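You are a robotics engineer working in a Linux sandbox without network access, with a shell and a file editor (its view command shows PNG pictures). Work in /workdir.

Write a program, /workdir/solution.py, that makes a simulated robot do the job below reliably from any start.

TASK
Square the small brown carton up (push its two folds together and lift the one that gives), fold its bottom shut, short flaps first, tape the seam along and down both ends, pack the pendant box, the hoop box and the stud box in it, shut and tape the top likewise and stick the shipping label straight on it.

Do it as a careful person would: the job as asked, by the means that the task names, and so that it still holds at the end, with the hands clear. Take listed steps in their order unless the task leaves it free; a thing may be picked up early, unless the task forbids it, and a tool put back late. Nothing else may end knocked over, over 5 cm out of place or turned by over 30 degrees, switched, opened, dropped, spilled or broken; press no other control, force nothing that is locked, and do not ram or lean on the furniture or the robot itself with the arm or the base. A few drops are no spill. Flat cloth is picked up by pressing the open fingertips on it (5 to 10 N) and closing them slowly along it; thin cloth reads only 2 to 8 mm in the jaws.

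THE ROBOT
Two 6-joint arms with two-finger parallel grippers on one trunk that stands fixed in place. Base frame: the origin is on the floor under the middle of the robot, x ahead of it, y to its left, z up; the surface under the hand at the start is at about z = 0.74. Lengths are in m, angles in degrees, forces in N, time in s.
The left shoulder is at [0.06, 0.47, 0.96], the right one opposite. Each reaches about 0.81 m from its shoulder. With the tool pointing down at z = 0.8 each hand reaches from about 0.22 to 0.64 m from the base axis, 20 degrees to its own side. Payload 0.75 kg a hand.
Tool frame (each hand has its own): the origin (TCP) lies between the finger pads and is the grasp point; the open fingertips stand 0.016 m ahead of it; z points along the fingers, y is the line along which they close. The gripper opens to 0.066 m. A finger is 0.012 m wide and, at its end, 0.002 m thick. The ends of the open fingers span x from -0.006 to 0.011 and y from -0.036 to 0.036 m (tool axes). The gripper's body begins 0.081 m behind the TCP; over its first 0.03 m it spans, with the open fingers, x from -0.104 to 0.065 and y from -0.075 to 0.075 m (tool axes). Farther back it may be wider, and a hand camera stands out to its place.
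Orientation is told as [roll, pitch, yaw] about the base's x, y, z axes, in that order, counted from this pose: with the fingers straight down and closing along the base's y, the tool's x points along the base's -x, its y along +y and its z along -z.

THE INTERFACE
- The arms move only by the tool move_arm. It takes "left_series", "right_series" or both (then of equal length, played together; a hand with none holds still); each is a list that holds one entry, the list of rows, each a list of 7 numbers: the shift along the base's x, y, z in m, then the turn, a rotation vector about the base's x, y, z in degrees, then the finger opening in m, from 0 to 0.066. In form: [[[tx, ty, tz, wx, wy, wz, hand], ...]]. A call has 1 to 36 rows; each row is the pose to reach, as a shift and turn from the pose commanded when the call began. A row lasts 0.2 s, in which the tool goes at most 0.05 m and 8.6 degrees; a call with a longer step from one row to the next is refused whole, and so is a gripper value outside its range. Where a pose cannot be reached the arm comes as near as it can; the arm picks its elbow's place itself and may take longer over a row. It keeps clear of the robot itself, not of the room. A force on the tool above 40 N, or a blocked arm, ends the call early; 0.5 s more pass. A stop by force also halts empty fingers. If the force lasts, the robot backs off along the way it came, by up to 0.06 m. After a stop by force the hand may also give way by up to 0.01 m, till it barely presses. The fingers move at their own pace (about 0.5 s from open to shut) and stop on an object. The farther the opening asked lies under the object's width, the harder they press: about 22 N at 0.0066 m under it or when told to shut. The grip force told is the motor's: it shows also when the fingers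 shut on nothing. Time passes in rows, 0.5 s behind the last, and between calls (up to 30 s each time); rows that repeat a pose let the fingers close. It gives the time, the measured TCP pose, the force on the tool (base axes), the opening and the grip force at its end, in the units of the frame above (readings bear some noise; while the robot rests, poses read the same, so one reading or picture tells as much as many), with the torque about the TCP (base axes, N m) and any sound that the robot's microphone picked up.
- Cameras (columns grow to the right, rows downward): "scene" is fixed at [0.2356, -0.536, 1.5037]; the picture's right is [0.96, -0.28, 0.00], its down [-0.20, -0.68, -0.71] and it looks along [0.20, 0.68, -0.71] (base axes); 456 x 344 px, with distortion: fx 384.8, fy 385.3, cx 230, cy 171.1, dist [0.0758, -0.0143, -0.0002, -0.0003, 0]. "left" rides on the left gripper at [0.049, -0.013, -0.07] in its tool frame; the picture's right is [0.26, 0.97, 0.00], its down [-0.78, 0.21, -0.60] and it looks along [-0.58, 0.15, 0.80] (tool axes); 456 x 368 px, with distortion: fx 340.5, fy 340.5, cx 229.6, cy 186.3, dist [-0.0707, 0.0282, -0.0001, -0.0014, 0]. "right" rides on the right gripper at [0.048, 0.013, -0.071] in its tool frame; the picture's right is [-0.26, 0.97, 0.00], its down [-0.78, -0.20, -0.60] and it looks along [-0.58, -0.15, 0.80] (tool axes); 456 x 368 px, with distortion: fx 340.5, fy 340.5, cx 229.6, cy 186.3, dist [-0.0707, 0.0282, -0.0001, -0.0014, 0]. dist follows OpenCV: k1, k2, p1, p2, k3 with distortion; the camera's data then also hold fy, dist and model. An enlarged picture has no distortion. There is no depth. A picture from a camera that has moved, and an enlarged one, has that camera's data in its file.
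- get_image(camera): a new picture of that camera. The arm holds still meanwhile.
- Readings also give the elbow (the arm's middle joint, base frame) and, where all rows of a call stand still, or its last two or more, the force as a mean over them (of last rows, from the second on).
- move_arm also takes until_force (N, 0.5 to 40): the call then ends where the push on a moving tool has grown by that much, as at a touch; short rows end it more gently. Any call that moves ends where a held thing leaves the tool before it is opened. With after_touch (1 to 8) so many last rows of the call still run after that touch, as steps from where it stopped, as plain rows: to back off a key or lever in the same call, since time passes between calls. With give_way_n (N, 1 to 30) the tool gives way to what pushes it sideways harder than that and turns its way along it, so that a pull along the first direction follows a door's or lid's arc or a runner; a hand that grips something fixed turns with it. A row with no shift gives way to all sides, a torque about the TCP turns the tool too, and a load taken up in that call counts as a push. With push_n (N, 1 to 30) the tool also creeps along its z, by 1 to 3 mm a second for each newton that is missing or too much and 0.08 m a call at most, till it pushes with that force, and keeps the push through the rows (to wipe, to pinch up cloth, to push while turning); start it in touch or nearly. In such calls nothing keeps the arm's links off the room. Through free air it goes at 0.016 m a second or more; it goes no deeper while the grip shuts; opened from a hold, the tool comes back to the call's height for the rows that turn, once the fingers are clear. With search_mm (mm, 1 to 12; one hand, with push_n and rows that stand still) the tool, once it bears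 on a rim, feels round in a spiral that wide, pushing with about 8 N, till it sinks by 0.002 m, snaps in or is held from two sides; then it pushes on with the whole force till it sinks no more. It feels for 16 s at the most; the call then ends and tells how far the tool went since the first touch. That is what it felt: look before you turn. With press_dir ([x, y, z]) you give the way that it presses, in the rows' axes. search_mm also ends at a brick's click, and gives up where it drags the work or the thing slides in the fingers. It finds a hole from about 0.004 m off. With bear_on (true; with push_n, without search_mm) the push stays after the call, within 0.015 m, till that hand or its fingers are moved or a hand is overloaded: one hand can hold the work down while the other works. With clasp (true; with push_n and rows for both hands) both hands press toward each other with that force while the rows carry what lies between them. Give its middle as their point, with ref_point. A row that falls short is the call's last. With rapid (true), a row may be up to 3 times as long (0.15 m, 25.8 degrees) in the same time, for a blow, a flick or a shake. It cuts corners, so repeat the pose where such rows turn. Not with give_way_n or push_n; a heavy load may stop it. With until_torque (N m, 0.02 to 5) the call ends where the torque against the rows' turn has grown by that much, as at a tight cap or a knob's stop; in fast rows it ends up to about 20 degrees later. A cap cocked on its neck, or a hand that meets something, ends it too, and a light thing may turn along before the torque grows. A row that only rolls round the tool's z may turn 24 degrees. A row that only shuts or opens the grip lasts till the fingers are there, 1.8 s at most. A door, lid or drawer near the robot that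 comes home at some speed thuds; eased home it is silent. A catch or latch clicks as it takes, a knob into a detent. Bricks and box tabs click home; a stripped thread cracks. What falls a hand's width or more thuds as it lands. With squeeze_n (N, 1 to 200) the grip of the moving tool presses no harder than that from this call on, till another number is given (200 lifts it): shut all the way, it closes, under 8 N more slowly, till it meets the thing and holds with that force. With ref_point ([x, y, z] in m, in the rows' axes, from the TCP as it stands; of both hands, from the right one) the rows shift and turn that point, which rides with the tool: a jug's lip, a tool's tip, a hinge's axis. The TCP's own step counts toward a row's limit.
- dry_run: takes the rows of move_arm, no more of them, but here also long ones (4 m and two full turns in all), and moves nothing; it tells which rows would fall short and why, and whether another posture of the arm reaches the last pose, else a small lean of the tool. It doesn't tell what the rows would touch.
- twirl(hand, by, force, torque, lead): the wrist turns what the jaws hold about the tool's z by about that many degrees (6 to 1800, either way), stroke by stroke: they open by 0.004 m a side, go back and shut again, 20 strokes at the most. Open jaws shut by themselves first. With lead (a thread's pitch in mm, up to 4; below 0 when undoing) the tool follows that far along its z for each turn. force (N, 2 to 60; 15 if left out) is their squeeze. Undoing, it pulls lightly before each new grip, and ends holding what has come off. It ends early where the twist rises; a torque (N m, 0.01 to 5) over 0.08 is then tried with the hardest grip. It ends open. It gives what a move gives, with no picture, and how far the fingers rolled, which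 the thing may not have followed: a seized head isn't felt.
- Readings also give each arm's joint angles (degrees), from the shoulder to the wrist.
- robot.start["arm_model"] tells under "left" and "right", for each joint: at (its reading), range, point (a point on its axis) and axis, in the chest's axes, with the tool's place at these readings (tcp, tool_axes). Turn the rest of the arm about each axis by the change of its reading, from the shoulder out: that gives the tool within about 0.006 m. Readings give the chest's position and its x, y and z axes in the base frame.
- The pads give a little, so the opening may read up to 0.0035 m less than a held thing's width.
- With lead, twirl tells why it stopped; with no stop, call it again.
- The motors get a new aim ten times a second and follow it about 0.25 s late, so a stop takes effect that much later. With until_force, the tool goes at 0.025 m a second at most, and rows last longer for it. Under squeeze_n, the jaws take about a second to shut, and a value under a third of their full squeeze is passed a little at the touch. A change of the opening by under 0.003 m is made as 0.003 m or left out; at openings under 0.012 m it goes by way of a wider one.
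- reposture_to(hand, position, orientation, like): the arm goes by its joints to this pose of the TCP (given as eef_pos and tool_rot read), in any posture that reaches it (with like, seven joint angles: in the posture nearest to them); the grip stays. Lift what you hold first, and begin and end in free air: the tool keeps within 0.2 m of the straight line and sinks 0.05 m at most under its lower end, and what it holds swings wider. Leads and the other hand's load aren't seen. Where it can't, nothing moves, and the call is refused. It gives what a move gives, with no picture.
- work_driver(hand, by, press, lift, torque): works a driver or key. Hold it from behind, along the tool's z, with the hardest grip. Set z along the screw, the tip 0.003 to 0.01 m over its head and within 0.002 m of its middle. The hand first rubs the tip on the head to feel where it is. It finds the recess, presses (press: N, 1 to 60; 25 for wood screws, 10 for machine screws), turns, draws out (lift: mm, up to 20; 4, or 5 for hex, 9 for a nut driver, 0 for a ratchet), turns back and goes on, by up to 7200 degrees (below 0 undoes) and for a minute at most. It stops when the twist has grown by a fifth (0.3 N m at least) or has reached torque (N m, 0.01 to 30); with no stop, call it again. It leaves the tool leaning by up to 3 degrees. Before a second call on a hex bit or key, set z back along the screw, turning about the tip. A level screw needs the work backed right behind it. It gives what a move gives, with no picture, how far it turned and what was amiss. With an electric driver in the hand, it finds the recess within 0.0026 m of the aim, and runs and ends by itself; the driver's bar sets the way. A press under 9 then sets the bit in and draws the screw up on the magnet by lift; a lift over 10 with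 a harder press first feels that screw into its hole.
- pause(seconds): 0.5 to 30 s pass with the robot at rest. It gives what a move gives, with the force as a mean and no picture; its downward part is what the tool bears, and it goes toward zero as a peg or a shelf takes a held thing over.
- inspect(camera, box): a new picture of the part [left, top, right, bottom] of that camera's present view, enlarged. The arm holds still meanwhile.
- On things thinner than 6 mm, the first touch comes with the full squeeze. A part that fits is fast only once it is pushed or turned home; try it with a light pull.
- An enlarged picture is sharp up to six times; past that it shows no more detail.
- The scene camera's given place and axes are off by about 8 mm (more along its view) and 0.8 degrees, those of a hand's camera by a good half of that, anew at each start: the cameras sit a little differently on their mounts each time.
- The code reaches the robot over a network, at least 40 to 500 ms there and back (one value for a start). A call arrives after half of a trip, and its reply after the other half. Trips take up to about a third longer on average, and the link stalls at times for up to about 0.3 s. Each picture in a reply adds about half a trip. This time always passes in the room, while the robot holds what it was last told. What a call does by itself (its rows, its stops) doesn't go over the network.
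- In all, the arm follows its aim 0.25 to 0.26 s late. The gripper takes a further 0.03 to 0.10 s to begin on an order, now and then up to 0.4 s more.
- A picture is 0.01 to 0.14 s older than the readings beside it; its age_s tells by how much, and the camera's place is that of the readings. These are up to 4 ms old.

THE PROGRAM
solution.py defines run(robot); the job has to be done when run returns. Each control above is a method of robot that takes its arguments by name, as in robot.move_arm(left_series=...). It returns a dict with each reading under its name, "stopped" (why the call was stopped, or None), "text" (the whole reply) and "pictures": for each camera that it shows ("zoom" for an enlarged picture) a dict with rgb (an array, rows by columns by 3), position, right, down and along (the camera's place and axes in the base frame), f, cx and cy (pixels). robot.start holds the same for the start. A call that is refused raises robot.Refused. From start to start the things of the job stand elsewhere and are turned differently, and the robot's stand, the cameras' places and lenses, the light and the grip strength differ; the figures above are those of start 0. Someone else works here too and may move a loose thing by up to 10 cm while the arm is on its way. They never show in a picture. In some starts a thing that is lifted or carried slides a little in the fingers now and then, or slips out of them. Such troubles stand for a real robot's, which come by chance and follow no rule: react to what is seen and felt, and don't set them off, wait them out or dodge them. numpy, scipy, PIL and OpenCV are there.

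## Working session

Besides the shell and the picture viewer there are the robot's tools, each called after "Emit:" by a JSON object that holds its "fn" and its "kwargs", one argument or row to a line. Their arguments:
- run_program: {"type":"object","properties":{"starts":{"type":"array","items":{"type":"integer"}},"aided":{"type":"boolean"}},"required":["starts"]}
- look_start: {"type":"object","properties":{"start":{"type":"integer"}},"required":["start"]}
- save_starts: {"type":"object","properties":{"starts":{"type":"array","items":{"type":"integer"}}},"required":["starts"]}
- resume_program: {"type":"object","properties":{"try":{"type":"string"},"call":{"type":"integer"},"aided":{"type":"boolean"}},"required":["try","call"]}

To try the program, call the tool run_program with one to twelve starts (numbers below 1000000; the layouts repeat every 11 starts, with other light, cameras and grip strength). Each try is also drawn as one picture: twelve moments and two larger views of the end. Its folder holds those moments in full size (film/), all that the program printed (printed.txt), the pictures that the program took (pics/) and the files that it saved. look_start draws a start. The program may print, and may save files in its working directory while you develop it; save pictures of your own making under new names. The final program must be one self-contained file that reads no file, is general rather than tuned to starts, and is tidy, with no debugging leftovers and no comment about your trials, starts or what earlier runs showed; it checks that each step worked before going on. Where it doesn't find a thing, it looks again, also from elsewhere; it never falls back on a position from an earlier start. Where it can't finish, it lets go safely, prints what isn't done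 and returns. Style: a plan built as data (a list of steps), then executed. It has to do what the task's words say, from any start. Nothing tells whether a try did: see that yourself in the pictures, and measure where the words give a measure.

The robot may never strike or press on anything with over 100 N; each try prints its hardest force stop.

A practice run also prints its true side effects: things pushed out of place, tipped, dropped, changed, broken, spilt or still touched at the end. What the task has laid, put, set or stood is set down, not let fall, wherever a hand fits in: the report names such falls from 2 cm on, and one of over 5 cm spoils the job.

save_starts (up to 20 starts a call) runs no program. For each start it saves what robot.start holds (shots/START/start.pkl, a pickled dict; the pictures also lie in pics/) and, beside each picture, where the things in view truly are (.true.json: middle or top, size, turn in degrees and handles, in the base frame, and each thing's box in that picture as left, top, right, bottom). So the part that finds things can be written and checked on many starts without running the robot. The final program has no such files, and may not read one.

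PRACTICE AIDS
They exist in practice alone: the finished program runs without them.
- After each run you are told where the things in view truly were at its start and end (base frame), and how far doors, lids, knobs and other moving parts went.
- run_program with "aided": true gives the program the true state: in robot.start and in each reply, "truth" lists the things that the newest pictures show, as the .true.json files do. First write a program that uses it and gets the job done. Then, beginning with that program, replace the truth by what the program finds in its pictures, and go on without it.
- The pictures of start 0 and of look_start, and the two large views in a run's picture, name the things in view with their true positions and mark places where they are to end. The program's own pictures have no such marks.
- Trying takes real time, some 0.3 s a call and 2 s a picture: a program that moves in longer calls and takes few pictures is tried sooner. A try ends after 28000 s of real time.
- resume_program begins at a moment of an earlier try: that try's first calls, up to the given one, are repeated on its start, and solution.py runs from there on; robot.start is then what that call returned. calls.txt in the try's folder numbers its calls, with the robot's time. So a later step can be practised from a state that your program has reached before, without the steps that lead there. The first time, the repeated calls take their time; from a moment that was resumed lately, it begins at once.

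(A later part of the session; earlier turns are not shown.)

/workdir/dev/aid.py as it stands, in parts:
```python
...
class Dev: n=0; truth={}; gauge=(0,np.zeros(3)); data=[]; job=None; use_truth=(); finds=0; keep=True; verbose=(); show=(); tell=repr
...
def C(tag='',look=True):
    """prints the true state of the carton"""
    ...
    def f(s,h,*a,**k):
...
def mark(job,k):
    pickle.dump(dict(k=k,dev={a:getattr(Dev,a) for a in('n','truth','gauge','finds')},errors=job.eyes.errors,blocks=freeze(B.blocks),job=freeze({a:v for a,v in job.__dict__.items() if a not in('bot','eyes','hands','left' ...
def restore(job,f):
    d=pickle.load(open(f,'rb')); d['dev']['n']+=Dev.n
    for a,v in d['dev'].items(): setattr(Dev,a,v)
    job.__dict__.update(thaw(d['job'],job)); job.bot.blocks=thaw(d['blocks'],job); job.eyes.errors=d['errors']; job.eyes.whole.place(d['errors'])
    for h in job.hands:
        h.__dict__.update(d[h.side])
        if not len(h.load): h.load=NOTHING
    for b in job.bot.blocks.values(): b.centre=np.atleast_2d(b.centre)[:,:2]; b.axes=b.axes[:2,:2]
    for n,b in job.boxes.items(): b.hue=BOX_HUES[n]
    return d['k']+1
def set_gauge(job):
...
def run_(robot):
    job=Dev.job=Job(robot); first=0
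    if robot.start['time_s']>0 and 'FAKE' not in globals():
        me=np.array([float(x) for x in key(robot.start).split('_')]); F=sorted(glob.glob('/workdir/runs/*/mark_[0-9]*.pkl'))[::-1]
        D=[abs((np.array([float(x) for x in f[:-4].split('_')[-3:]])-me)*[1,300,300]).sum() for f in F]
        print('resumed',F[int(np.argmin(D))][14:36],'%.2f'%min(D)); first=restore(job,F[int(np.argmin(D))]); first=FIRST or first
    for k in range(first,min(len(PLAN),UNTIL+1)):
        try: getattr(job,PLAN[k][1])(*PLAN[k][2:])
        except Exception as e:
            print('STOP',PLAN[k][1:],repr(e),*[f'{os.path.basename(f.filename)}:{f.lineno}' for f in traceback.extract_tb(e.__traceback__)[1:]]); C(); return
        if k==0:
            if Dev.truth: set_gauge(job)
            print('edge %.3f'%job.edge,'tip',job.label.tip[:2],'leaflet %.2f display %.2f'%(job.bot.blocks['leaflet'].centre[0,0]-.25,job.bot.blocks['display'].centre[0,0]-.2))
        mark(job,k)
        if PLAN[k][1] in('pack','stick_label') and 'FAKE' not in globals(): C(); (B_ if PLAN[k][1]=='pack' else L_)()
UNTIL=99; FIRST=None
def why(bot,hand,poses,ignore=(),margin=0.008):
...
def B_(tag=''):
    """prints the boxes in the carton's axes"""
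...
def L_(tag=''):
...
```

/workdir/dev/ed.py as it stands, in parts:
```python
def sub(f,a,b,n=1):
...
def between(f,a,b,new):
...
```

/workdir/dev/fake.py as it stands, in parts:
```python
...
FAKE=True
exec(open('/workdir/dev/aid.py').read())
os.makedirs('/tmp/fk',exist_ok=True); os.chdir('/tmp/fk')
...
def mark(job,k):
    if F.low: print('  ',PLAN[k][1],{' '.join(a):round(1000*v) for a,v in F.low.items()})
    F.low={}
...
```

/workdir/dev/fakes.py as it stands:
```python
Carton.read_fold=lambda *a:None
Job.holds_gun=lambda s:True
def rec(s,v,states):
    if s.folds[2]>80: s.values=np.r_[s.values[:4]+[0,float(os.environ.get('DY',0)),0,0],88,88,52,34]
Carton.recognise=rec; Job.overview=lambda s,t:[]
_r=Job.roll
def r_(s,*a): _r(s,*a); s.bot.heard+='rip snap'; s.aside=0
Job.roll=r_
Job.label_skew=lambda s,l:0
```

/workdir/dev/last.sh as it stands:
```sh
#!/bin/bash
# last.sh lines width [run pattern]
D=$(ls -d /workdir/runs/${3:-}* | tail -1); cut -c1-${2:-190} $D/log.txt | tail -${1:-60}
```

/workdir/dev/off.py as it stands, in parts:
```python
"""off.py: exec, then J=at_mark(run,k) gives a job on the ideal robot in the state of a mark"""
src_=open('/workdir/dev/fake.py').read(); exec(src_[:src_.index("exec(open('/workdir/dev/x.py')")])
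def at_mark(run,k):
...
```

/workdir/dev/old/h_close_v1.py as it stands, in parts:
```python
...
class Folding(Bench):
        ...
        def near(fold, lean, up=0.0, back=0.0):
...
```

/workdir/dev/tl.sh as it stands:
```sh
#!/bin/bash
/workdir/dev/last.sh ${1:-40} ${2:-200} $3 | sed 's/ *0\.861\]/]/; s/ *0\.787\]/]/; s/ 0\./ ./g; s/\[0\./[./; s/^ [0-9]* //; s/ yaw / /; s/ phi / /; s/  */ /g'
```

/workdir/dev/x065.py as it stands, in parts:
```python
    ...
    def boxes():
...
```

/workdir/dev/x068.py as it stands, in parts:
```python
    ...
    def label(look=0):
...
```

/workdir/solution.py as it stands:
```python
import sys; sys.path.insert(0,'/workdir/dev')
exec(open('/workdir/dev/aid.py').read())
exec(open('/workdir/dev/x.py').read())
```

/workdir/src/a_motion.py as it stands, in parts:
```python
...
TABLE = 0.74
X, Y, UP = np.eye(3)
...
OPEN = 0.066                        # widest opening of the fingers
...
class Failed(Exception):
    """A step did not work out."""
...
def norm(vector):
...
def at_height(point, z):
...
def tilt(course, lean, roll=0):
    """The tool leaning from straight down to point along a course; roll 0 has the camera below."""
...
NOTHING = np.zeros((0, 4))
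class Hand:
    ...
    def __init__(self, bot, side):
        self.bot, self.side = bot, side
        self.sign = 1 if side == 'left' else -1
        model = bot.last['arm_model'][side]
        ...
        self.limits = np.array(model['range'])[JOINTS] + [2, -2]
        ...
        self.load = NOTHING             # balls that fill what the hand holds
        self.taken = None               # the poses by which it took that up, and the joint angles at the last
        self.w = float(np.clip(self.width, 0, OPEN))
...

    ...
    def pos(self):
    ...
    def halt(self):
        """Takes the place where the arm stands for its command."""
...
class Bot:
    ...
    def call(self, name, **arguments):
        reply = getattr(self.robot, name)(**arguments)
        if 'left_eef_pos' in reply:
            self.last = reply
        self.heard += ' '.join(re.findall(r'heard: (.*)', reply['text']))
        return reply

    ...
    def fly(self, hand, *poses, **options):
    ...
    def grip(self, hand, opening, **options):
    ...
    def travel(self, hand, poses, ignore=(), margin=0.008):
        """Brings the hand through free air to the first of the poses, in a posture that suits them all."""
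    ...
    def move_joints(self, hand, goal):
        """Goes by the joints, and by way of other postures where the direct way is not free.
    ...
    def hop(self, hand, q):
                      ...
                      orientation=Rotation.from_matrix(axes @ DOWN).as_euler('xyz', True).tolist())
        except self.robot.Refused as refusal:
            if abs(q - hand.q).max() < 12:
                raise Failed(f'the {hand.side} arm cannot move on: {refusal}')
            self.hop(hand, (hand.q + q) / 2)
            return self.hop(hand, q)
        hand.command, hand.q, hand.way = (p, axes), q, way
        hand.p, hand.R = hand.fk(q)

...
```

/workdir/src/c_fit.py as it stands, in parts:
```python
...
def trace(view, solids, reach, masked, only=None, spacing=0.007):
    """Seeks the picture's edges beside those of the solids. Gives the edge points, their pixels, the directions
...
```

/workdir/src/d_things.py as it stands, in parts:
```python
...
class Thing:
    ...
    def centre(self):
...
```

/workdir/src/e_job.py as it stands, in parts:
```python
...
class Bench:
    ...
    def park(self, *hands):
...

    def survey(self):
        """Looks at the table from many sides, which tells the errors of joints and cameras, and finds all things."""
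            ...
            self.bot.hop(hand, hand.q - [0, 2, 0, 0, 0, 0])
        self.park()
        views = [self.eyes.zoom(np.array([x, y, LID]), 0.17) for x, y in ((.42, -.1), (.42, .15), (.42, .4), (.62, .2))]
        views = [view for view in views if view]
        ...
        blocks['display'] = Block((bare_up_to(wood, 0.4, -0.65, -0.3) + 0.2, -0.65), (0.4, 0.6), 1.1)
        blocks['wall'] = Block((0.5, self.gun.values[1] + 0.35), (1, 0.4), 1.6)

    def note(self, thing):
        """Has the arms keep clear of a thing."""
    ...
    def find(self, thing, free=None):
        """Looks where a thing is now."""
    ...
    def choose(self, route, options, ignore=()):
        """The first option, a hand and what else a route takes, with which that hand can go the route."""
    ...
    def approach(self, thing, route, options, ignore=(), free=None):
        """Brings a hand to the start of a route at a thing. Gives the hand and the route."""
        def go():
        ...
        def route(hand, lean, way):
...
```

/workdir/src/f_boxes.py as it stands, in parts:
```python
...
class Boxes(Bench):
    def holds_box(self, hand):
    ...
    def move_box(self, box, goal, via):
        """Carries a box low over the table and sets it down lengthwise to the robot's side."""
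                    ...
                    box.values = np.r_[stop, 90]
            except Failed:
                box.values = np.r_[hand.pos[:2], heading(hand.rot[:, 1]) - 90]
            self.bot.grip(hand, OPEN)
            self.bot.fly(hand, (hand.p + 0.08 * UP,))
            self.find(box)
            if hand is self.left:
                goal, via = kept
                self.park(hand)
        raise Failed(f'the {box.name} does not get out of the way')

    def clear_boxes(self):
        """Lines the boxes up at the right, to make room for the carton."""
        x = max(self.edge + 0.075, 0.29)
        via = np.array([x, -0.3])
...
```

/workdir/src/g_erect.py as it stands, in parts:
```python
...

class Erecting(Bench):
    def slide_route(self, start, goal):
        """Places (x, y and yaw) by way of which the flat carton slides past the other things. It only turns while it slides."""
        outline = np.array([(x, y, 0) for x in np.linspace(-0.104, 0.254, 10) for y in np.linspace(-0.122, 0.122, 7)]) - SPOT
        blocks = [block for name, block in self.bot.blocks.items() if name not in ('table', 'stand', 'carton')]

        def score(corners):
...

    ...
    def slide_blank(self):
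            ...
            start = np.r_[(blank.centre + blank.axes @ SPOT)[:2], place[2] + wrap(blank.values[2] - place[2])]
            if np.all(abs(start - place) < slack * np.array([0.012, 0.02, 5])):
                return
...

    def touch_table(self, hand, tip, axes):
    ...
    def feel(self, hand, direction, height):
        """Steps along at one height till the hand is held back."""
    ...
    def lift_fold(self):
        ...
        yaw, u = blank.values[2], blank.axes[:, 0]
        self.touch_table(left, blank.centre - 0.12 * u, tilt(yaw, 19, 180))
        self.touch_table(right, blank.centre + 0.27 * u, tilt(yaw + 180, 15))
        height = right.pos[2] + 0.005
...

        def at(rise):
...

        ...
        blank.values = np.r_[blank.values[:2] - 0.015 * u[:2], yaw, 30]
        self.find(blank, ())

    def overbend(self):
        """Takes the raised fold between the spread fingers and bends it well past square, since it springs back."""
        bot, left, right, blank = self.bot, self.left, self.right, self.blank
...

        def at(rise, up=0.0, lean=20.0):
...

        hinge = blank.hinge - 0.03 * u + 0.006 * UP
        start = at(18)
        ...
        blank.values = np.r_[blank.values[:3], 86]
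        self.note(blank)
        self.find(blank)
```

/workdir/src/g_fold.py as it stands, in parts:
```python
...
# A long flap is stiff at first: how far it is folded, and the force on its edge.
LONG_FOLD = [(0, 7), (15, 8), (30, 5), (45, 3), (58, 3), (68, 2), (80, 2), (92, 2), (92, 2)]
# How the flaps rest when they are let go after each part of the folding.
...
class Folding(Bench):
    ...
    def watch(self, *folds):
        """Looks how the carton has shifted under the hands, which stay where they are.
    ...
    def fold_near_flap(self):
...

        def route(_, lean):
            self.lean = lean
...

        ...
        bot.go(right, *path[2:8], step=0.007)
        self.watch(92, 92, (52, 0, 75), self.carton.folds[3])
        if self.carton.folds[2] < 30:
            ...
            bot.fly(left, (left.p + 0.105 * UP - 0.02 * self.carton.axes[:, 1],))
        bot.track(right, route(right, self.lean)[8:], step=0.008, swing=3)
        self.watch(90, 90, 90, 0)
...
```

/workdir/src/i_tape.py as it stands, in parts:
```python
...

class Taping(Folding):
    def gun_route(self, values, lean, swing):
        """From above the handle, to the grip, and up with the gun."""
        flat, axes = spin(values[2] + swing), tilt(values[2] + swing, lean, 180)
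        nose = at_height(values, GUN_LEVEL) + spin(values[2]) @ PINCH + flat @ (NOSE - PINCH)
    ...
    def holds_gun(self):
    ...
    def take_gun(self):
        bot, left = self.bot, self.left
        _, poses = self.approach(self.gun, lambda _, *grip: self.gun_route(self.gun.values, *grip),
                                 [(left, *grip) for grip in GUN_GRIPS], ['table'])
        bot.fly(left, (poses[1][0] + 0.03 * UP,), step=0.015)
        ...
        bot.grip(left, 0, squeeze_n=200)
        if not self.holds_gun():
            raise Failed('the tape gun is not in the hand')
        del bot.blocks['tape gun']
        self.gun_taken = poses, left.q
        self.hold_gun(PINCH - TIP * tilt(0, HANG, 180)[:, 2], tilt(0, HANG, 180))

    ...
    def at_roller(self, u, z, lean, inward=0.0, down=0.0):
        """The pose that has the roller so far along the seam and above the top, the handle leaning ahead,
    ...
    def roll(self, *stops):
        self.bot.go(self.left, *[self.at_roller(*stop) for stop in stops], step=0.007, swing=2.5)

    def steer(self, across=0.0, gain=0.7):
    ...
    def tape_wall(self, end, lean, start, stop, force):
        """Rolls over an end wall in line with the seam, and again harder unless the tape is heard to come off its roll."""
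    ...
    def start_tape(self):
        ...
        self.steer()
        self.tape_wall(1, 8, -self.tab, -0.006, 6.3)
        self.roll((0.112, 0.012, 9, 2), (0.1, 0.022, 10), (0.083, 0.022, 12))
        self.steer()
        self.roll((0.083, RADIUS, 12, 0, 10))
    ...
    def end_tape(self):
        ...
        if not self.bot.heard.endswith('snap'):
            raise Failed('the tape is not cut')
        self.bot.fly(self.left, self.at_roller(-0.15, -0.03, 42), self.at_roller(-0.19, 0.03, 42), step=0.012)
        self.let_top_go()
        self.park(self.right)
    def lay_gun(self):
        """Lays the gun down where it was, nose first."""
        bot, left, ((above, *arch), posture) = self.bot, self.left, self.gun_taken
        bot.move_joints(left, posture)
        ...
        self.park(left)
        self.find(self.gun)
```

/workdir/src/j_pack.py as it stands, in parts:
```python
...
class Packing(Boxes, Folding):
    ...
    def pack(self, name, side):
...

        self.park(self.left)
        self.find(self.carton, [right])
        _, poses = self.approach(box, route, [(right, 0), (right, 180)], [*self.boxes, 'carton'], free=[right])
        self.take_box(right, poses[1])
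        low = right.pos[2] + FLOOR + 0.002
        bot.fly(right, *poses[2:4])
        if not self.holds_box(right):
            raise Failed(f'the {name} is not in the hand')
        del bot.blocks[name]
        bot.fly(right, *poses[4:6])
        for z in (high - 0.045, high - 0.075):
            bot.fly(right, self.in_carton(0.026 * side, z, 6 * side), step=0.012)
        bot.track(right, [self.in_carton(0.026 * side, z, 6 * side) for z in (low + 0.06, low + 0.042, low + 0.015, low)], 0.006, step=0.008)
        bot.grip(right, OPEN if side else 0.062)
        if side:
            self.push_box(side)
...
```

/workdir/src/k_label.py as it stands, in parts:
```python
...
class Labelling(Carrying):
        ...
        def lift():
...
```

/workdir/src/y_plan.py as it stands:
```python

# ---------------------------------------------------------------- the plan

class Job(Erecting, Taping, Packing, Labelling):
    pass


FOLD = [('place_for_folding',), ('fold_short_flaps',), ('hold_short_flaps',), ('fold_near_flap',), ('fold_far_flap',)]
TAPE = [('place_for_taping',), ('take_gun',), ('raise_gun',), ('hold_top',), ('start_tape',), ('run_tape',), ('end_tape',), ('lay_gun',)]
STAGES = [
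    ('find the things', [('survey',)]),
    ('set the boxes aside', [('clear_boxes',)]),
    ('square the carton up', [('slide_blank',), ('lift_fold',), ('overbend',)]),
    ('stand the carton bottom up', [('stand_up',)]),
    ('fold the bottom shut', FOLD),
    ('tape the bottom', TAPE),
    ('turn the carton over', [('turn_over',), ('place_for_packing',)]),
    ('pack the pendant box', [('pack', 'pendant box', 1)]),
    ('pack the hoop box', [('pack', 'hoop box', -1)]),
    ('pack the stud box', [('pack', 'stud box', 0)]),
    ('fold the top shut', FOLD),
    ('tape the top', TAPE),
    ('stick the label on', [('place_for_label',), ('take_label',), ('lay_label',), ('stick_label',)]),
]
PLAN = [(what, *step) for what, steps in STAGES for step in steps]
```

```bash
cd /workdir && cat > /tmp/e.py <<'EOF'
exec(open('dev/ed.py').read())
# refusals become failures
sub('a_motion.py','''        reply = getattr(self.robot, name)(**arguments)
''','''        try:
            reply = getattr(self.robot, name)(**arguments)
        except self.robot.Refused as refusal:
            raise Failed(f'{name} is refused: {refusal}') from None
''')
sub('a_motion.py','''        except self.robot.Refused as refusal:
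            if abs(q - hand.q).max() < 12:
                raise Failed(f'the {hand.side} arm cannot move on: {refusal}')
            self.hop(hand, (hand.q + q) / 2)
            return self.hop(hand, q)
''','''        except Failed:
            if abs(q - hand.q).max() < 12:
                raise
            self.hop(hand, (hand.q + q) / 2)
            return self.hop(hand, q)
        if self.last['stopped']:
            hand.halt()
            raise Failed(self.last['stopped'])
''')
sub('a_motion.py',"self.taken = None               # the poses by which it took that up, and the joint angles at the last",
 "self.taken = None               # the poses by which it took up a box or the gun, and its joint angles at the last")
# near flap: plan without the push
between('g_fold.py','        def route(_, lean):','        self.watch(92, 92, (52','''        def route(_, lean, push=0):
            self.lean = lean
            return [near(start, 0, 0.03, 0.04), near(start, 0, 0.015, 0.004), near(start, 0, 0, 0.004),
                    *[near(max(fold, start), min(force, push)) for fold, force in LONG_FOLD]]

        if self.folded:
            return
        bot.travel(right, route(*self.choose(route, [(right, lean) for lean in range(88, 67, -3)], ['carton']) or (right, 66)), ['carton'])
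        path = route(right, self.lean, 10 if held else 2)
        bot.fly(right, path[1])
        bot.go(right, *path[2:8], step=0.007)
''')
sub('g_fold.py','route(right, self.lean)[8:]','route(right, self.lean, 2)[8:]')
sub('g_fold.py','(58, 3), (68, 2)','(54, 3), (66, 2)')
# put back, let go
sub('e_job.py','''    def survey(self):''','''    def put_back(self, hand):
        """Sets down what a hand holds, the way it was taken up."""
        (above, *lift), posture = hand.taken
        self.bot.move_joints(hand, posture)
        hand.load, hand.taken = NOTHING, None
        self.bot.go(hand, *lift[-2::-1], step=0.008)
        self.bot.grip(hand, above[2])
        self.bot.fly(hand, above, step=0.015)

    def let_go(self):
        """Draws the hands back from wherever they are, puts back what they hold and parks them."""
        for hand in self.hands:
            hand.halt()
            if hand.width < 0.01 and hand.taken:
                hand.load, hand.taken = NOTHING, None
            if hand.pos[2] < TABLE + 0.27:
                back = -0.04 * at_height(hand.R[:, 2], 0) ** 3
                with contextlib.suppress(Failed):
                    self.bot.fly(hand, (hand.p + back + 0.02 * UP,), (at_height(hand.p + back, max(hand.p[2] + 0.06, TABLE + 0.23)),), step=0.012)
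        for hand in self.hands:
            with contextlib.suppress(Failed):
                if hand.taken:
                    self.put_back(hand)
                self.park(hand)

    def survey(self):''')
sub('e_job.py','''        blocks['wall'] =''','''        self.lane = np.array([max(self.edge + 0.075, 0.29), -0.3])
        self.queue = sorted(self.boxes, key=lambda name: norm(self.boxes[name].values[:2] - self.lane))
        blocks['wall'] =''')
between('f_boxes.py',"        x = max(self.edge + 0.075, 0.29)","        self.park()\n",'''        for y, name in zip((-0.6, -0.49, -0.38), self.queue):
            self.move_box(self.boxes[name], np.array([self.lane[0], y]), self.lane)
''')
sub('i_tape.py',"self.gun_taken = poses, left.q","left.taken = poses, left.q")
between('i_tape.py','''        bot, left, ((above, *arch), posture)''',"        self.find(self.gun)",'''        if self.left.taken:
            self.put_back(self.left)
        self.park()
''')
sub('i_tape.py','''        bot, left = self.bot, self.left
        _, poses = self.approach(self.gun''','''        bot, left = self.bot, self.left
        self.tape_runs = False
        _, poses = self.approach(self.gun''')
sub('i_tape.py','''        if not self.holds_gun():
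            raise Failed('the tape gun is not in the hand')
        del bot.blocks['tape gun']
        left.taken = poses, left.q
''','''        left.taken = poses, left.q
        if not self.holds_gun():
            raise Failed('the tape gun is not in the hand')
        del bot.blocks['tape gun']
''')
sub('i_tape.py',"        self.tape_runs = False\n","")
sub('i_tape.py','''        self.tape_wall(1, 8, -self.tab, -0.006, 6.3)
''','''        self.tape_wall(1, 8, -self.tab, -0.006, 6.3)
        self.tape_runs = True
''')
sub('i_tape.py','''            raise Failed('the tape is not cut')
''','''            raise Failed('the tape is not cut')
        self.tape_runs = False
''')
sub('i_tape.py','''class Taping(Folding):
''','''class Taping(Folding):
    tape_runs = False       # from the carton to the gun

''')
sub('i_tape.py','''        self.bot.go(self.left, *[self.at_roller(*stop) for stop in stops], step=0.007, swing=2.5)
''','''        with contextlib.suppress(Failed):
            self.bot.go(self.left, *[self.at_roller(*stop) for stop in stops], step=0.007, swing=2.5)
        if not self.holds_gun():
            self.tape_runs = False
            raise Failed('the tape gun has slipped out of the hand')
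''')
sub('j_pack.py','''        bot.fly(right, *poses[2:4])
        if not self.holds_box(right):
            raise Failed(f'the {name} is not in the hand')
        del bot.blocks[name]
        bot.fly(right, *poses[4:6])
''','''        if not self.holds_box(right):
            bot.grip(right, OPEN)
            raise Failed(f'the {name} is not in the hand')
        bot.fly(right, poses[2])
        right.taken = poses[:3], right.q
        bot.fly(right, *poses[3:6])
''')
sub('j_pack.py','''        bot.grip(right, OPEN if side else 0.062)
''','''        if not self.holds_box(right) or right.pos[2] > low + 0.012:
            raise Failed(f'the {name} does not get down into the carton')
        bot.grip(right, OPEN if side else 0.062)
        right.taken = None
        del bot.blocks[name]
''')
sub('j_pack.py','''        self.park(self.left)
        self.find(self.carton, [right])
''','''        if name not in bot.blocks:
            return
        self.park(self.left)
        self.find(self.carton, [right])
''')
# squaring up, fit to be done again
sub('g_erect.py','''class Erecting(Bench):
''','''class Erecting(Bench):
    @property
    def squared(self):
        return self.blank.values[3] > 72

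''')
sub('g_erect.py','''            if np.all(abs(start - place) < slack * np.array([0.012, 0.02, 5])):''','''            if self.squared or np.all(abs(start - place) < slack * np.array([0.012, 0.02, 5])):''')
sub('g_erect.py','''        self.touch_table(left, blank.centre - 0.12 * u, tilt(yaw, 19, 180))
''','''        if self.squared:
            return
        self.touch_table(left, blank.centre - 0.12 * u, tilt(yaw, 19, 180))
        if blank.values[3] > 14:
            return
''')
sub('g_erect.py','''        self.find(blank, ())
''','''        self.find(blank, ())
        if blank.values[3] < 14:
            raise Failed('the fold of the carton has not risen')
''')
between('g_erect.py','''        hinge = blank.hinge - 0.03 * u''','''        heel =''','''        if self.squared:
            return
        hinge, first = blank.hinge - 0.03 * u + 0.006 * UP, max(18, blank.values[3] - 16)
        start = at(first)
        above = start[0] + 0.03 * u + 0.07 * UP, *start[1:]
        if norm(right.p - above[0]) > 0.15:
            bot.travel(right, [above, start, at(90), at(143)], ['carton', 'table'])
        bot.fly(right, above, (start[0] + 0.04 * UP,))
        bot.go(right, start, step=0.012)
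        self.feel(right, -u, start[0][2])
        hinge = hinge + right.p - start[0]
        bot.go(right, *[at(max(rise, first), 0.002) for rise in range(26, 51, 8)], step=0.01)
''')
sub('g_erect.py','''        self.note(blank)
        self.find(blank)
''','''        self.note(blank)
        self.find(blank)
        if not self.squared:
            raise Failed('the carton has sprung back')

    def see_blank(self):
        self.park()
        self.find(self.blank)
''')
open('src/y_plan.py','w').write('''

# ---------------------------------------------------------------- the plan

class Job(Erecting, Taping, Packing, Labelling):
    def do(self, steps):
        """Carries out the steps of one stage, and begins it again where one of them fails."""
        for _ in range(ATTEMPTS):
            try:
                for name, *arguments in steps:
                    getattr(self, name)(*arguments)
                return True
            except Failed as trouble:
                print(f'{name}: {trouble}')
                if not self.tape_runs:
                    self.let_go()
        return False


def closing(end):
    return [(f'fold the {end} shut', [('place_for_folding',), ('fold_short_flaps',), ('hold_short_flaps',), ('fold_near_flap',), ('fold_far_flap',)]),
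            (f'start the tape on the {end}', [('place_for_taping',), ('take_gun',), ('raise_gun',), ('hold_top',), ('start_tape',)]),
            (f'tape along the {end}', [('run_tape',)]),
            (f'end the tape on the {end}', [('end_tape',)]),
            ('put the tape gun back', [('lay_gun',)])]


ATTEMPTS = 4
PLAN = [
    ('find the things', [('survey',)]),
    ('set the boxes aside', [('clear_boxes',)]),
    ('square the carton up', [('see_blank',), ('slide_blank',), ('lift_fold',), ('overbend',)]),
    ('stand the carton bottom up', [('stand_up',)]),
    *closing('bottom'),
    ('turn the carton over', [('turn_over',)]),
    ('pack the pendant box', [('place_for_packing',), ('pack', 'pendant box', 1)]),
    ('pack the hoop box', [('place_for_packing',), ('pack', 'hoop box', -1)]),
    ('pack the stud box', [('place_for_packing',), ('pack', 'stud box', 0)]),
    *closing('top'),
    ('take the label', [('place_for_label',), ('take_label',)]),
    ('stick the label on', [('lay_label',), ('stick_label',)]),
]


def run(robot):
    job = Job(robot)
    for number, (_, steps) in enumerate(PLAN):
        if not job.do(steps):
            job.let_go()
            print('Not done:', '; '.join(what for what, _ in PLAN[number:]))
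            return
''')
# harness
sub('dev/aid.py',"print(f'== {k} {PLAN[k][1:]} done:","print(f'== {k} {STEPS[k][1:]} done:")
between('dev/aid.py',"    for k in range(first,min(len(PLAN),UNTIL+1)):","UNTIL=99",'''    k=first; tries={}
    while k<min(len(STEPS),UNTIL+1):
        try: getattr(job,STEPS[k][1])(*STEPS[k][2:])
        except Exception as e:
            st=STEPS[k][0]; tries[st]=tries.get(st,0)+1; end=not isinstance(e,Failed) or tries[st]>=Dev.attempts or 'FAKE' in globals()
            print('STOP' if end else 'RETRY',Dev.n,STEPS[k][1:],repr(e)[:130],*[f'{os.path.basename(f.filename)[0]}:{f.lineno}' for f in traceback.extract_tb(e.__traceback__)[1:] if '/src/' in f.filename]); C()
            if end: return
            if not job.tape_runs: job.let_go()
            k=[s[0] for s in STEPS].index(st); continue
        if k==0:
            if Dev.truth: set_gauge(job)
            print('edge %.3f'%job.edge,'tip',job.label.tip[:2],'leaflet %.2f display %.2f'%(job.bot.blocks['leaflet'].centre[0,0]-.25,job.bot.blocks['display'].centre[0,0]-.2))
        mark(job,k)
        if STEPS[k][1] in('pack','stick_label') and 'FAKE' not in globals(): C(); (B_ if STEPS[k][1]=='pack' else L_)()
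        k+=1
    print('END t %.0f'%job.bot.last['time_s'])
STEPS=[(n,*s) for n,(w,ss) in enumerate(PLAN) for s in ss]; Dev.attempts=3
def S_(name,nth=0): return [k for k,s in enumerate(STEPS) if s[1]==name][nth]
''')
sub('dev/fake.py',"PLAN[k][1]","STEPS[k][1]")
sub('dev/aid.py',"    return d['k']+1","    job.left.taken=job.left.taken or (getattr(job,'gun_taken',None) if len(job.left.load) else None)\n    return d['k']+1")
EOF
python3 /tmp/e.py && cat >> dev/fakes.py <<'EOF'
_an=Job.at_near_flap
def an(s,fold,force=0,*a):
    if force and fold==0: print('   lean',s.lean)
    return _an(s,fold,force,*a)
Job.at_near_flap=an
EOF
(python3 dev/fake.py 0 > /tmp/a.txt 2>&1 & python3 dev/fake.py 2 > /tmp/b.txt 2>&1; wait; cat /tmp/a.txt /tmp/b.txt | cut -c1-250)
```

```text
-- 0 edge 0.245 tip [ 0.487 -0.066] leaflet 0.62 display 0.49
   lean 88
   lean 88
   start_tape {'roll:131 arms 17-7': -1, 'roll:131 arms 17-5': 3}
   run_tape {'let_top_go:126 arms 17-5': 5}
   lean 66
   lean 66
   fold_near_flap {'fold_near_flap:119 arms 9-0': 4, 'fold_near_flap:119 arms 4-0': 2}
   start_tape {'roll:131 arms 17-7': 3, 'roll:131 arms 17-5': 0}
   run_tape {'let_top_go:126 arms 17-5': 3, 'let_top_go:126 r stand': -3}
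   end_tape {'let_top_go:126 r stand': -9}
END t 0
   calls 603 rows 1722 pics 109 78s
-- 2 edge 0.290 tip [ 0.578 -0.075] leaflet 0.62 display 0.53
   lean 88
   lean 88
   fold_near_flap {'fold_near_flap:119 arms 9-0': 4, 'fold_near_flap:119 arms 4-0': 5}
   hold_top {'press_top:106 arms 14-7': 4, 'press_top:108 arms 14-7': 3}
   start_tape {'roll:131 arms 17-7': -5, 'roll:131 arms 17-5': -2}
   run_tape {'let_top_go:126 arms 17-5': 0}
   turn_over {'go:40 l tape gun': 3, 'both:35 l tape gun': 1}
   lean 70
   lean 70
   fold_near_flap {'fold_near_flap:119 r stand': 0, 'fold_near_flap:119 arms 9-0': 5, 'fold_near_flap:119 arms 4-0': -1}
   start_tape {'roll:131 arms 17-7': 3, 'roll:131 arms 17-5': 0}
   run_tape {'let_top_go:126 arms 17-5': 4, 'let_top_go:126 r stand': 3}
   end_tape {'let_top_go:126 r stand': 1}
END t 0
   calls 612 rows 1748 pics 111 59s
```

```bash
cd /workdir && cat > dev/x.py <<'EOF'
exec(open('/workdir/dev/trace.py').read())
Dev.show=('why',); Dev.verbose=('fold_near_flap','fold_far_flap'); Dev.attempts=1
FIRST=S_('place_for_folding',1); UNTIL=S_('fold_far_flap',1)
EOF
grep "^== 23" runs/099_start26/log.txt
```

```text
== 23 ('place_for_folding',) done: call 597 t 1000
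```

Emit:
{"fn": "resume_program", "kwargs": {
  "try": "099_start26",
  "call": 597,
  "aided": true
}}

```text
start 26: the program ran to its end; ended at 1210 s after 150 calls; force stops 0; side effects: none; picture: runs/107_start26/film.png
truly, at the start (base frame, m): pendant box middle [0.44, 0.081, 0.757], turned 13.0 degrees; small brown carton inside top [0.391, 0.392, 0.818], turned -127.0 degrees; hoop box middle [0.287, -0.03, 0.757], turned 49.0 degrees; stud box middle [0.482, -0.109, 0.757], turned 145.0 degrees; shipping label middle [0.594, 0.053, 0.815], turned -101.0 degrees; small brown carton left wall middle [0.438, 0.388, 0.748], turned to 2.0 degrees (shut 90.0, open 0.0); small brown carton left top flap middle [0.502, 0.341, 0.748], turned to 0.0 degrees (shut 90.0, open 0.0); small brown carton front top flap middle [0.49, 0.318, 0.742], turned to 0.0 degrees (shut 90.0, open 0.0); small brown carton left bottom flap middle [0.374, 0.436, 0.748], turned to 0.0 degrees (shut 90.0, open 0.0); small brown carton front bottom flap middle [0.356, 0.418, 0.742], turned to 0.0 degrees (shut 90.0, open 0.0); small brown carton back wall middle [0.334, 0.248, 0.751], turned to 178.0 degrees (shut 90.0, open 0.0); small brown carton back top flap middle [0.401, 0.198, 0.751], turned to 0.0 degrees (shut 90.0, open 0.0); small brown carton back bottom flap middle [0.266, 0.298, 0.751], turned to 0.0 degrees (shut 90.0, open 0.0); small brown carton right top flap middle [0.383, 0.18, 0.744], turned to -0.0 degrees (shut 90.0, open 0.0); red tape gun middle [0.404, 0.604, 0.769], turned 10.0 degrees; leaflet middle [0.744, 0.403, 0.873], turned -110.0 degrees
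truly, at the end (base frame, m): small brown carton middle [0.468, 0.097, 0.787], turned -101.0 degrees; pendant box middle [0.403, 0.037, 0.764], turned -9.0 degrees; stud box middle [0.414, 0.106, 0.762], turned -10.0 degrees; shipping label middle [0.594, 0.053, 0.815], turned -101.0 degrees; red tape gun middle [0.417, 0.601, 0.769], turned 4.0 degrees; small brown carton left wall middle [0.412, 0.212, 0.787], turned to 89.7 degrees (shut 90.0, open 0.0); small brown carton left top flap middle [0.405, 0.174, 0.831], turned to 86.8 degrees (shut 90.0, open 0.0); small brown carton back top flap middle [0.346, 0.12, 0.858], turned to 50.1 degrees (shut 90.0, open 0.0); small brown carton back wall middle [0.317, 0.126, 0.787], turned to 90.3 degrees (shut 90.0, open 0.0); small brown carton front top flap middle [0.448, 0.101, 0.865], turned to 33.7 degrees (shut 90.0, open 0.0)
truly, parts that move: small brown carton left wall turns from 90 (shut) to 0 (open) degrees: 2 at the start, 2 to 135 on the way, 89.7 at the end; small brown carton left top flap turns from 90 (shut) to 0 (open) degrees: 0 at the start, 0 to 97.8 on the way, 86.8 at the end; small brown carton front top flap turns from 90 (shut) to 0 (open) degrees: 0 at the start, -2.5 to 65.9 on the way, 33.7 at the end; small brown carton left bottom flap turns from 90 (shut) to 0 (open) degrees: 0 at the start, 0 to 97.2 on the way, 89.7 at the end; small brown carton front bottom flap turns from 90 (shut) to 0 (open) degrees: 0 at the start, -0.8 to 90.3 on the way, 90 at the end; small brown carton back wall turns from 90 (shut) to 0 (open) degrees: 178 at the start, 45 to 178 on the way, 90.3 at the end; small brown carton back top flap turns from 90 (shut) to 0 (open) degrees: 0 at the start, -1.5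 to 90.3 on the way, 50.1 at the end; small brown carton back bottom flap turns from 90 (shut) to 0 (open) degrees: 0 at the start, -1.7 to 90.3 on the way, 90 at the end
END t 1210
```

```bash
cd /workdir && dev/tl.sh 70 200
```

```text
resumed 099_start26/mark_23_99 .21
f48 carton s q0.66 [.404 .143] [-105, 91, 1, 0, 0, 0] err [0, 1, 0, 0, 0, 0, -1, 1] 0s
f49 carton slr q0.63 [.404 .143] [-105, 91, 1, 0, 1, 0] err [0, 0, 0, 0, 0, 0, 0, 1] 1s
f50 carton slr q0.58 [.398 .109] [-102, 91, 1, 0, 1, 0] err [1, 1, 0, 0, 1, 1, 0, 1] 1s
== 27 ('place_for_folding',) done: call 631 t 1055 rss 146
f51 carton slr q0.60 [.397 .109] [-103, 91, 0, 0, 1, 0] err [0, 0, 0, 0, 0, 0, 0, 0] 1s
== 28 ('fold_short_flaps',) done: call 655 t 1097 rss 152
f52 carton slr q0.61 [.398 .109] [-103, 91, 53, 92, 1, 0] err [0, 0, 0, 1, 1, 0, 0, 1] 1s
f53 carton sr q0.57 [.399 .109] [-103, 90, 97, 95, 0, 1] err [1, 0, 0, 0, 0, -1, 0, 1] 1s
fold 0: 92 true 97
fold 1: 95 true 96
== 29 ('hold_short_flaps',) done: call 674 t 1125 rss 150
fold_n:118 r[30 -61 93] lag[0 1 -2] F[0 -1 3] | c [.398 .109] -103 90 bB:90 lB:90 lt:98 rB:90 rt:97
fold_n:119 r[32 -61 80] lag[2 2 0] F[-1 0 3] | c [.398 .109] -103 90 bB:90 lB:90 lt:98 rB:90 rt:97
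fold_n:119 r[32 -55 79] lag[-5 -7 13] F[-4 -2 10] | c [.398 .109] -103 90 bB:90 bt:6 lB:90 lt:98 rB:90 rt:97
fold_n:119 r[31 -40 77] lag[-6 -13 15] F[3 -2 10] | c [.398 .109] -103 90 bB:90 bt:17 lB:90 lt:98 rB:90 rt:97
fold_n:119 r[31 -21 70] lag[-4 -7 10] F[6 -3 7] | c [.398 .109] -103 90 bB:90 bt:30 lB:90 lt:98 rB:90 rt:97
fold_n:119 r[29 -6 61] lag[-4 -5 10] F[7 -3 6] | c [.398 .109] -103 90 bB:90 bt:41 lB:90 lt:98 rB:90 rt:98
fold_n:119 r[28 3 54] lag[-5 -4 11] F[10 -1 7] | c [.398 .109] -103 90 bB:90 bt:50 lB:90 lt:98 rB:90 rt:98
f54 carton sr q0.53 [.398 .11 ] [-103, 91, 97, 93, 52, 0] err [-1, 1, 0, 1, -1, -5, 2, 1] 1s
fold 2: 55 true 50
fold_n:124 l[1 24 99] lag[1 -3 -2] F[1 1 -4] | c [.398 .109] -103 90 bB:90 bt:50 lt:87 rB:90 rt:87
fold_n:125 r[27 11 43] lag[-5 -1 12] F[6 -2 7] | c [.398 .109] -103 90 bB:90 bt:60 lt:88 rB:90 rt:88
fold_n:125 r[31 20 13] lag[-3 2 10] F[-4 1 6] | c [.397 .108] -103 90 bB:90 bt:84 lt:89 rB:90 rt:89
fold_n:125 r[32 21 4] lag[-5 3 17] F[14 -1 12] | c [.398 .11] -103 90 bB:90 bt:90 lt:90 rB:90 rt:90
fold_n:125 r[32 21 4] lag[-6 5 22] F[-3 1 12] | c [.398 .111] -103 90 bB:90 bt:90 lt:90 rB:90 rt:90
f55 carton sr q0.57 [.397 .111] [-102, 90, 90, 91, 88, -2] err [-1, 0, 1, 0, 0, 1, -2, -1] 1s
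== 30 ('fold_near_flap',) done: call 708 t 1163 rss 150
fold_f:140 l[-47 116 65] lag[0 1 1] F[-1 1 4] | c [.398 .111] -103 90 bB:90 bt:90 lB:90 lt:90 rB:90 rt:90
fold_f:141 l[-47 102 63] lag[-1 2 -1] F[5 11 -1] | c [.398 .111] -103 90 bB:90 bt:90 lB:90 lt:90 rB:90 rt:90
fold_f:141 l[-48 78 67] lag[-6 7 4] F[5 13 -1] | c [.394 .113] -101 90 bB:90 bt:90 ft:15 lB:90 lt:90 rB:90 rt:90
fold_f:141 l[-48 54 56] lag[-10 8 8] F[2 10 2] | c [.394 .112] -101 90 bB:90 bt:90 ft:36 lB:90 lt:90 rB:90 rt:90
fold_f:141 l[-37 38 37] lag[-3 8 8] F[0 4 7] | c [.394 .112] -101 90 bB:90 bt:90 ft:60 lB:90 lt:90 rB:90 rt:90
fold_f:141 l[-37 37 31] lag[2 16 20] F[4 9 15] | c [.394 .112] -101 90 bB:90 bt:90 ft:66 lB:90 lt:90 rB:90 rt:90
fold_f:142 l[-43 37 38] lag[0 5 8] F[1 1 -2] | c [.394 .112] -101 90 bB:90 bt:90 ft:59 lB:90 lt:90 rB:90 rt:90
fold_f:142 l[-43 46 50] lag[-1 3 6] F[1 -2 -3] | c [.394 .112] -101 90 bB:90 bt:90 ft:44 lB:90 lt:90 rB:90 rt:90
fold_f:142 l[-42 55 54] lag[1 1 1] F[-4 -7 -1] | c [.394 .112] -101 90 bB:90 bt:90 ft:35 lB:90 lt:90 rB:90 rt:90
fold_f:142 l[-43 57 106] lag[0 0 0] F[1 0 -4] | c [.394 .112] -101 90 bB:90 bt:90 ft:34 lB:90 lt:90 rB:90 rt:90
fold_f:143 r[29 16 34] lag[-1 1 3] F[-2 2 -3] | c [.393 .111] -101 90 bB:90 bt:68 ft:34 lB:90 lt:88 rB:90 rt:88
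fold_f:143 r[30 3 52] lag[0 1 -1] F[-11 2 -4] | c [.393 .111] -101 90 bB:90 bt:51 ft:34 lB:90 lt:87 rB:90 rt:87
fold_f:143 r[30 -15 64] lag[0 -2 -3] F[-9 1 -5] | c [.393 .111] -101 90 bB:90 bt:50 ft:34 lB:90 lt:87 rB:90 rt:87
fold_f:143 r[29 -15 86] lag[0 -2 -1] F[1 0 -4] | c [.393 .111] -101 90 bB:90 bt:50 ft:34 lB:90 lt:87 rB:90 rt:87
fold_f:144 r[27 -79 117] lag[-1 -6 1] F[1 0 -4] | c [.393 .111] -101 90 bB:90 bt:50 ft:34 lB:90 lt:87 rB:90 rt:87
fold 2: 50 true 50
fold 3: 35 true 34
f56 carton s q0.70 [.391 .111] [-101, 90, 88, 89, 52, 35] err [-2, 0, 1, 0, 2, 0, 2, 1] 0s
== 31 ('fold_far_flap',) done: call 747 t 1210 rss 150
END t 1210
```

```bash
cd /workdir && cp solution.py dev/harness.py && cat > dev/build.sh <<'EOF'
#!/bin/bash
# build.sh: the real solution.py; build.sh dev: the harness
cd /workdir
if [ "$1" = dev ]; then cp dev/harness.py solution.py; else cat src/0_head.txt src/[a-y]_*.py > solution.py; cp solution.py dev/built_$(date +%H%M).py; wc -l solution.py; fi
EOF
chmod +x dev/build.sh; cat > src/0_head.txt <<'EOF'
"""Sets a flat carton up, tapes its bottom, packs three boxes in it, tapes its top and labels it.

The hand cameras first look at the table from many sides, which tells the errors of the joints and the cameras.
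Things are found by fitting their edges to the pictures. PLAN, at the end, lists the steps of the job.
"""
EOF
cat > dev/x.py <<'EOF'
Dev.show=('roll',); Dev.keep=True
EOF
```

```text
(no output)
```

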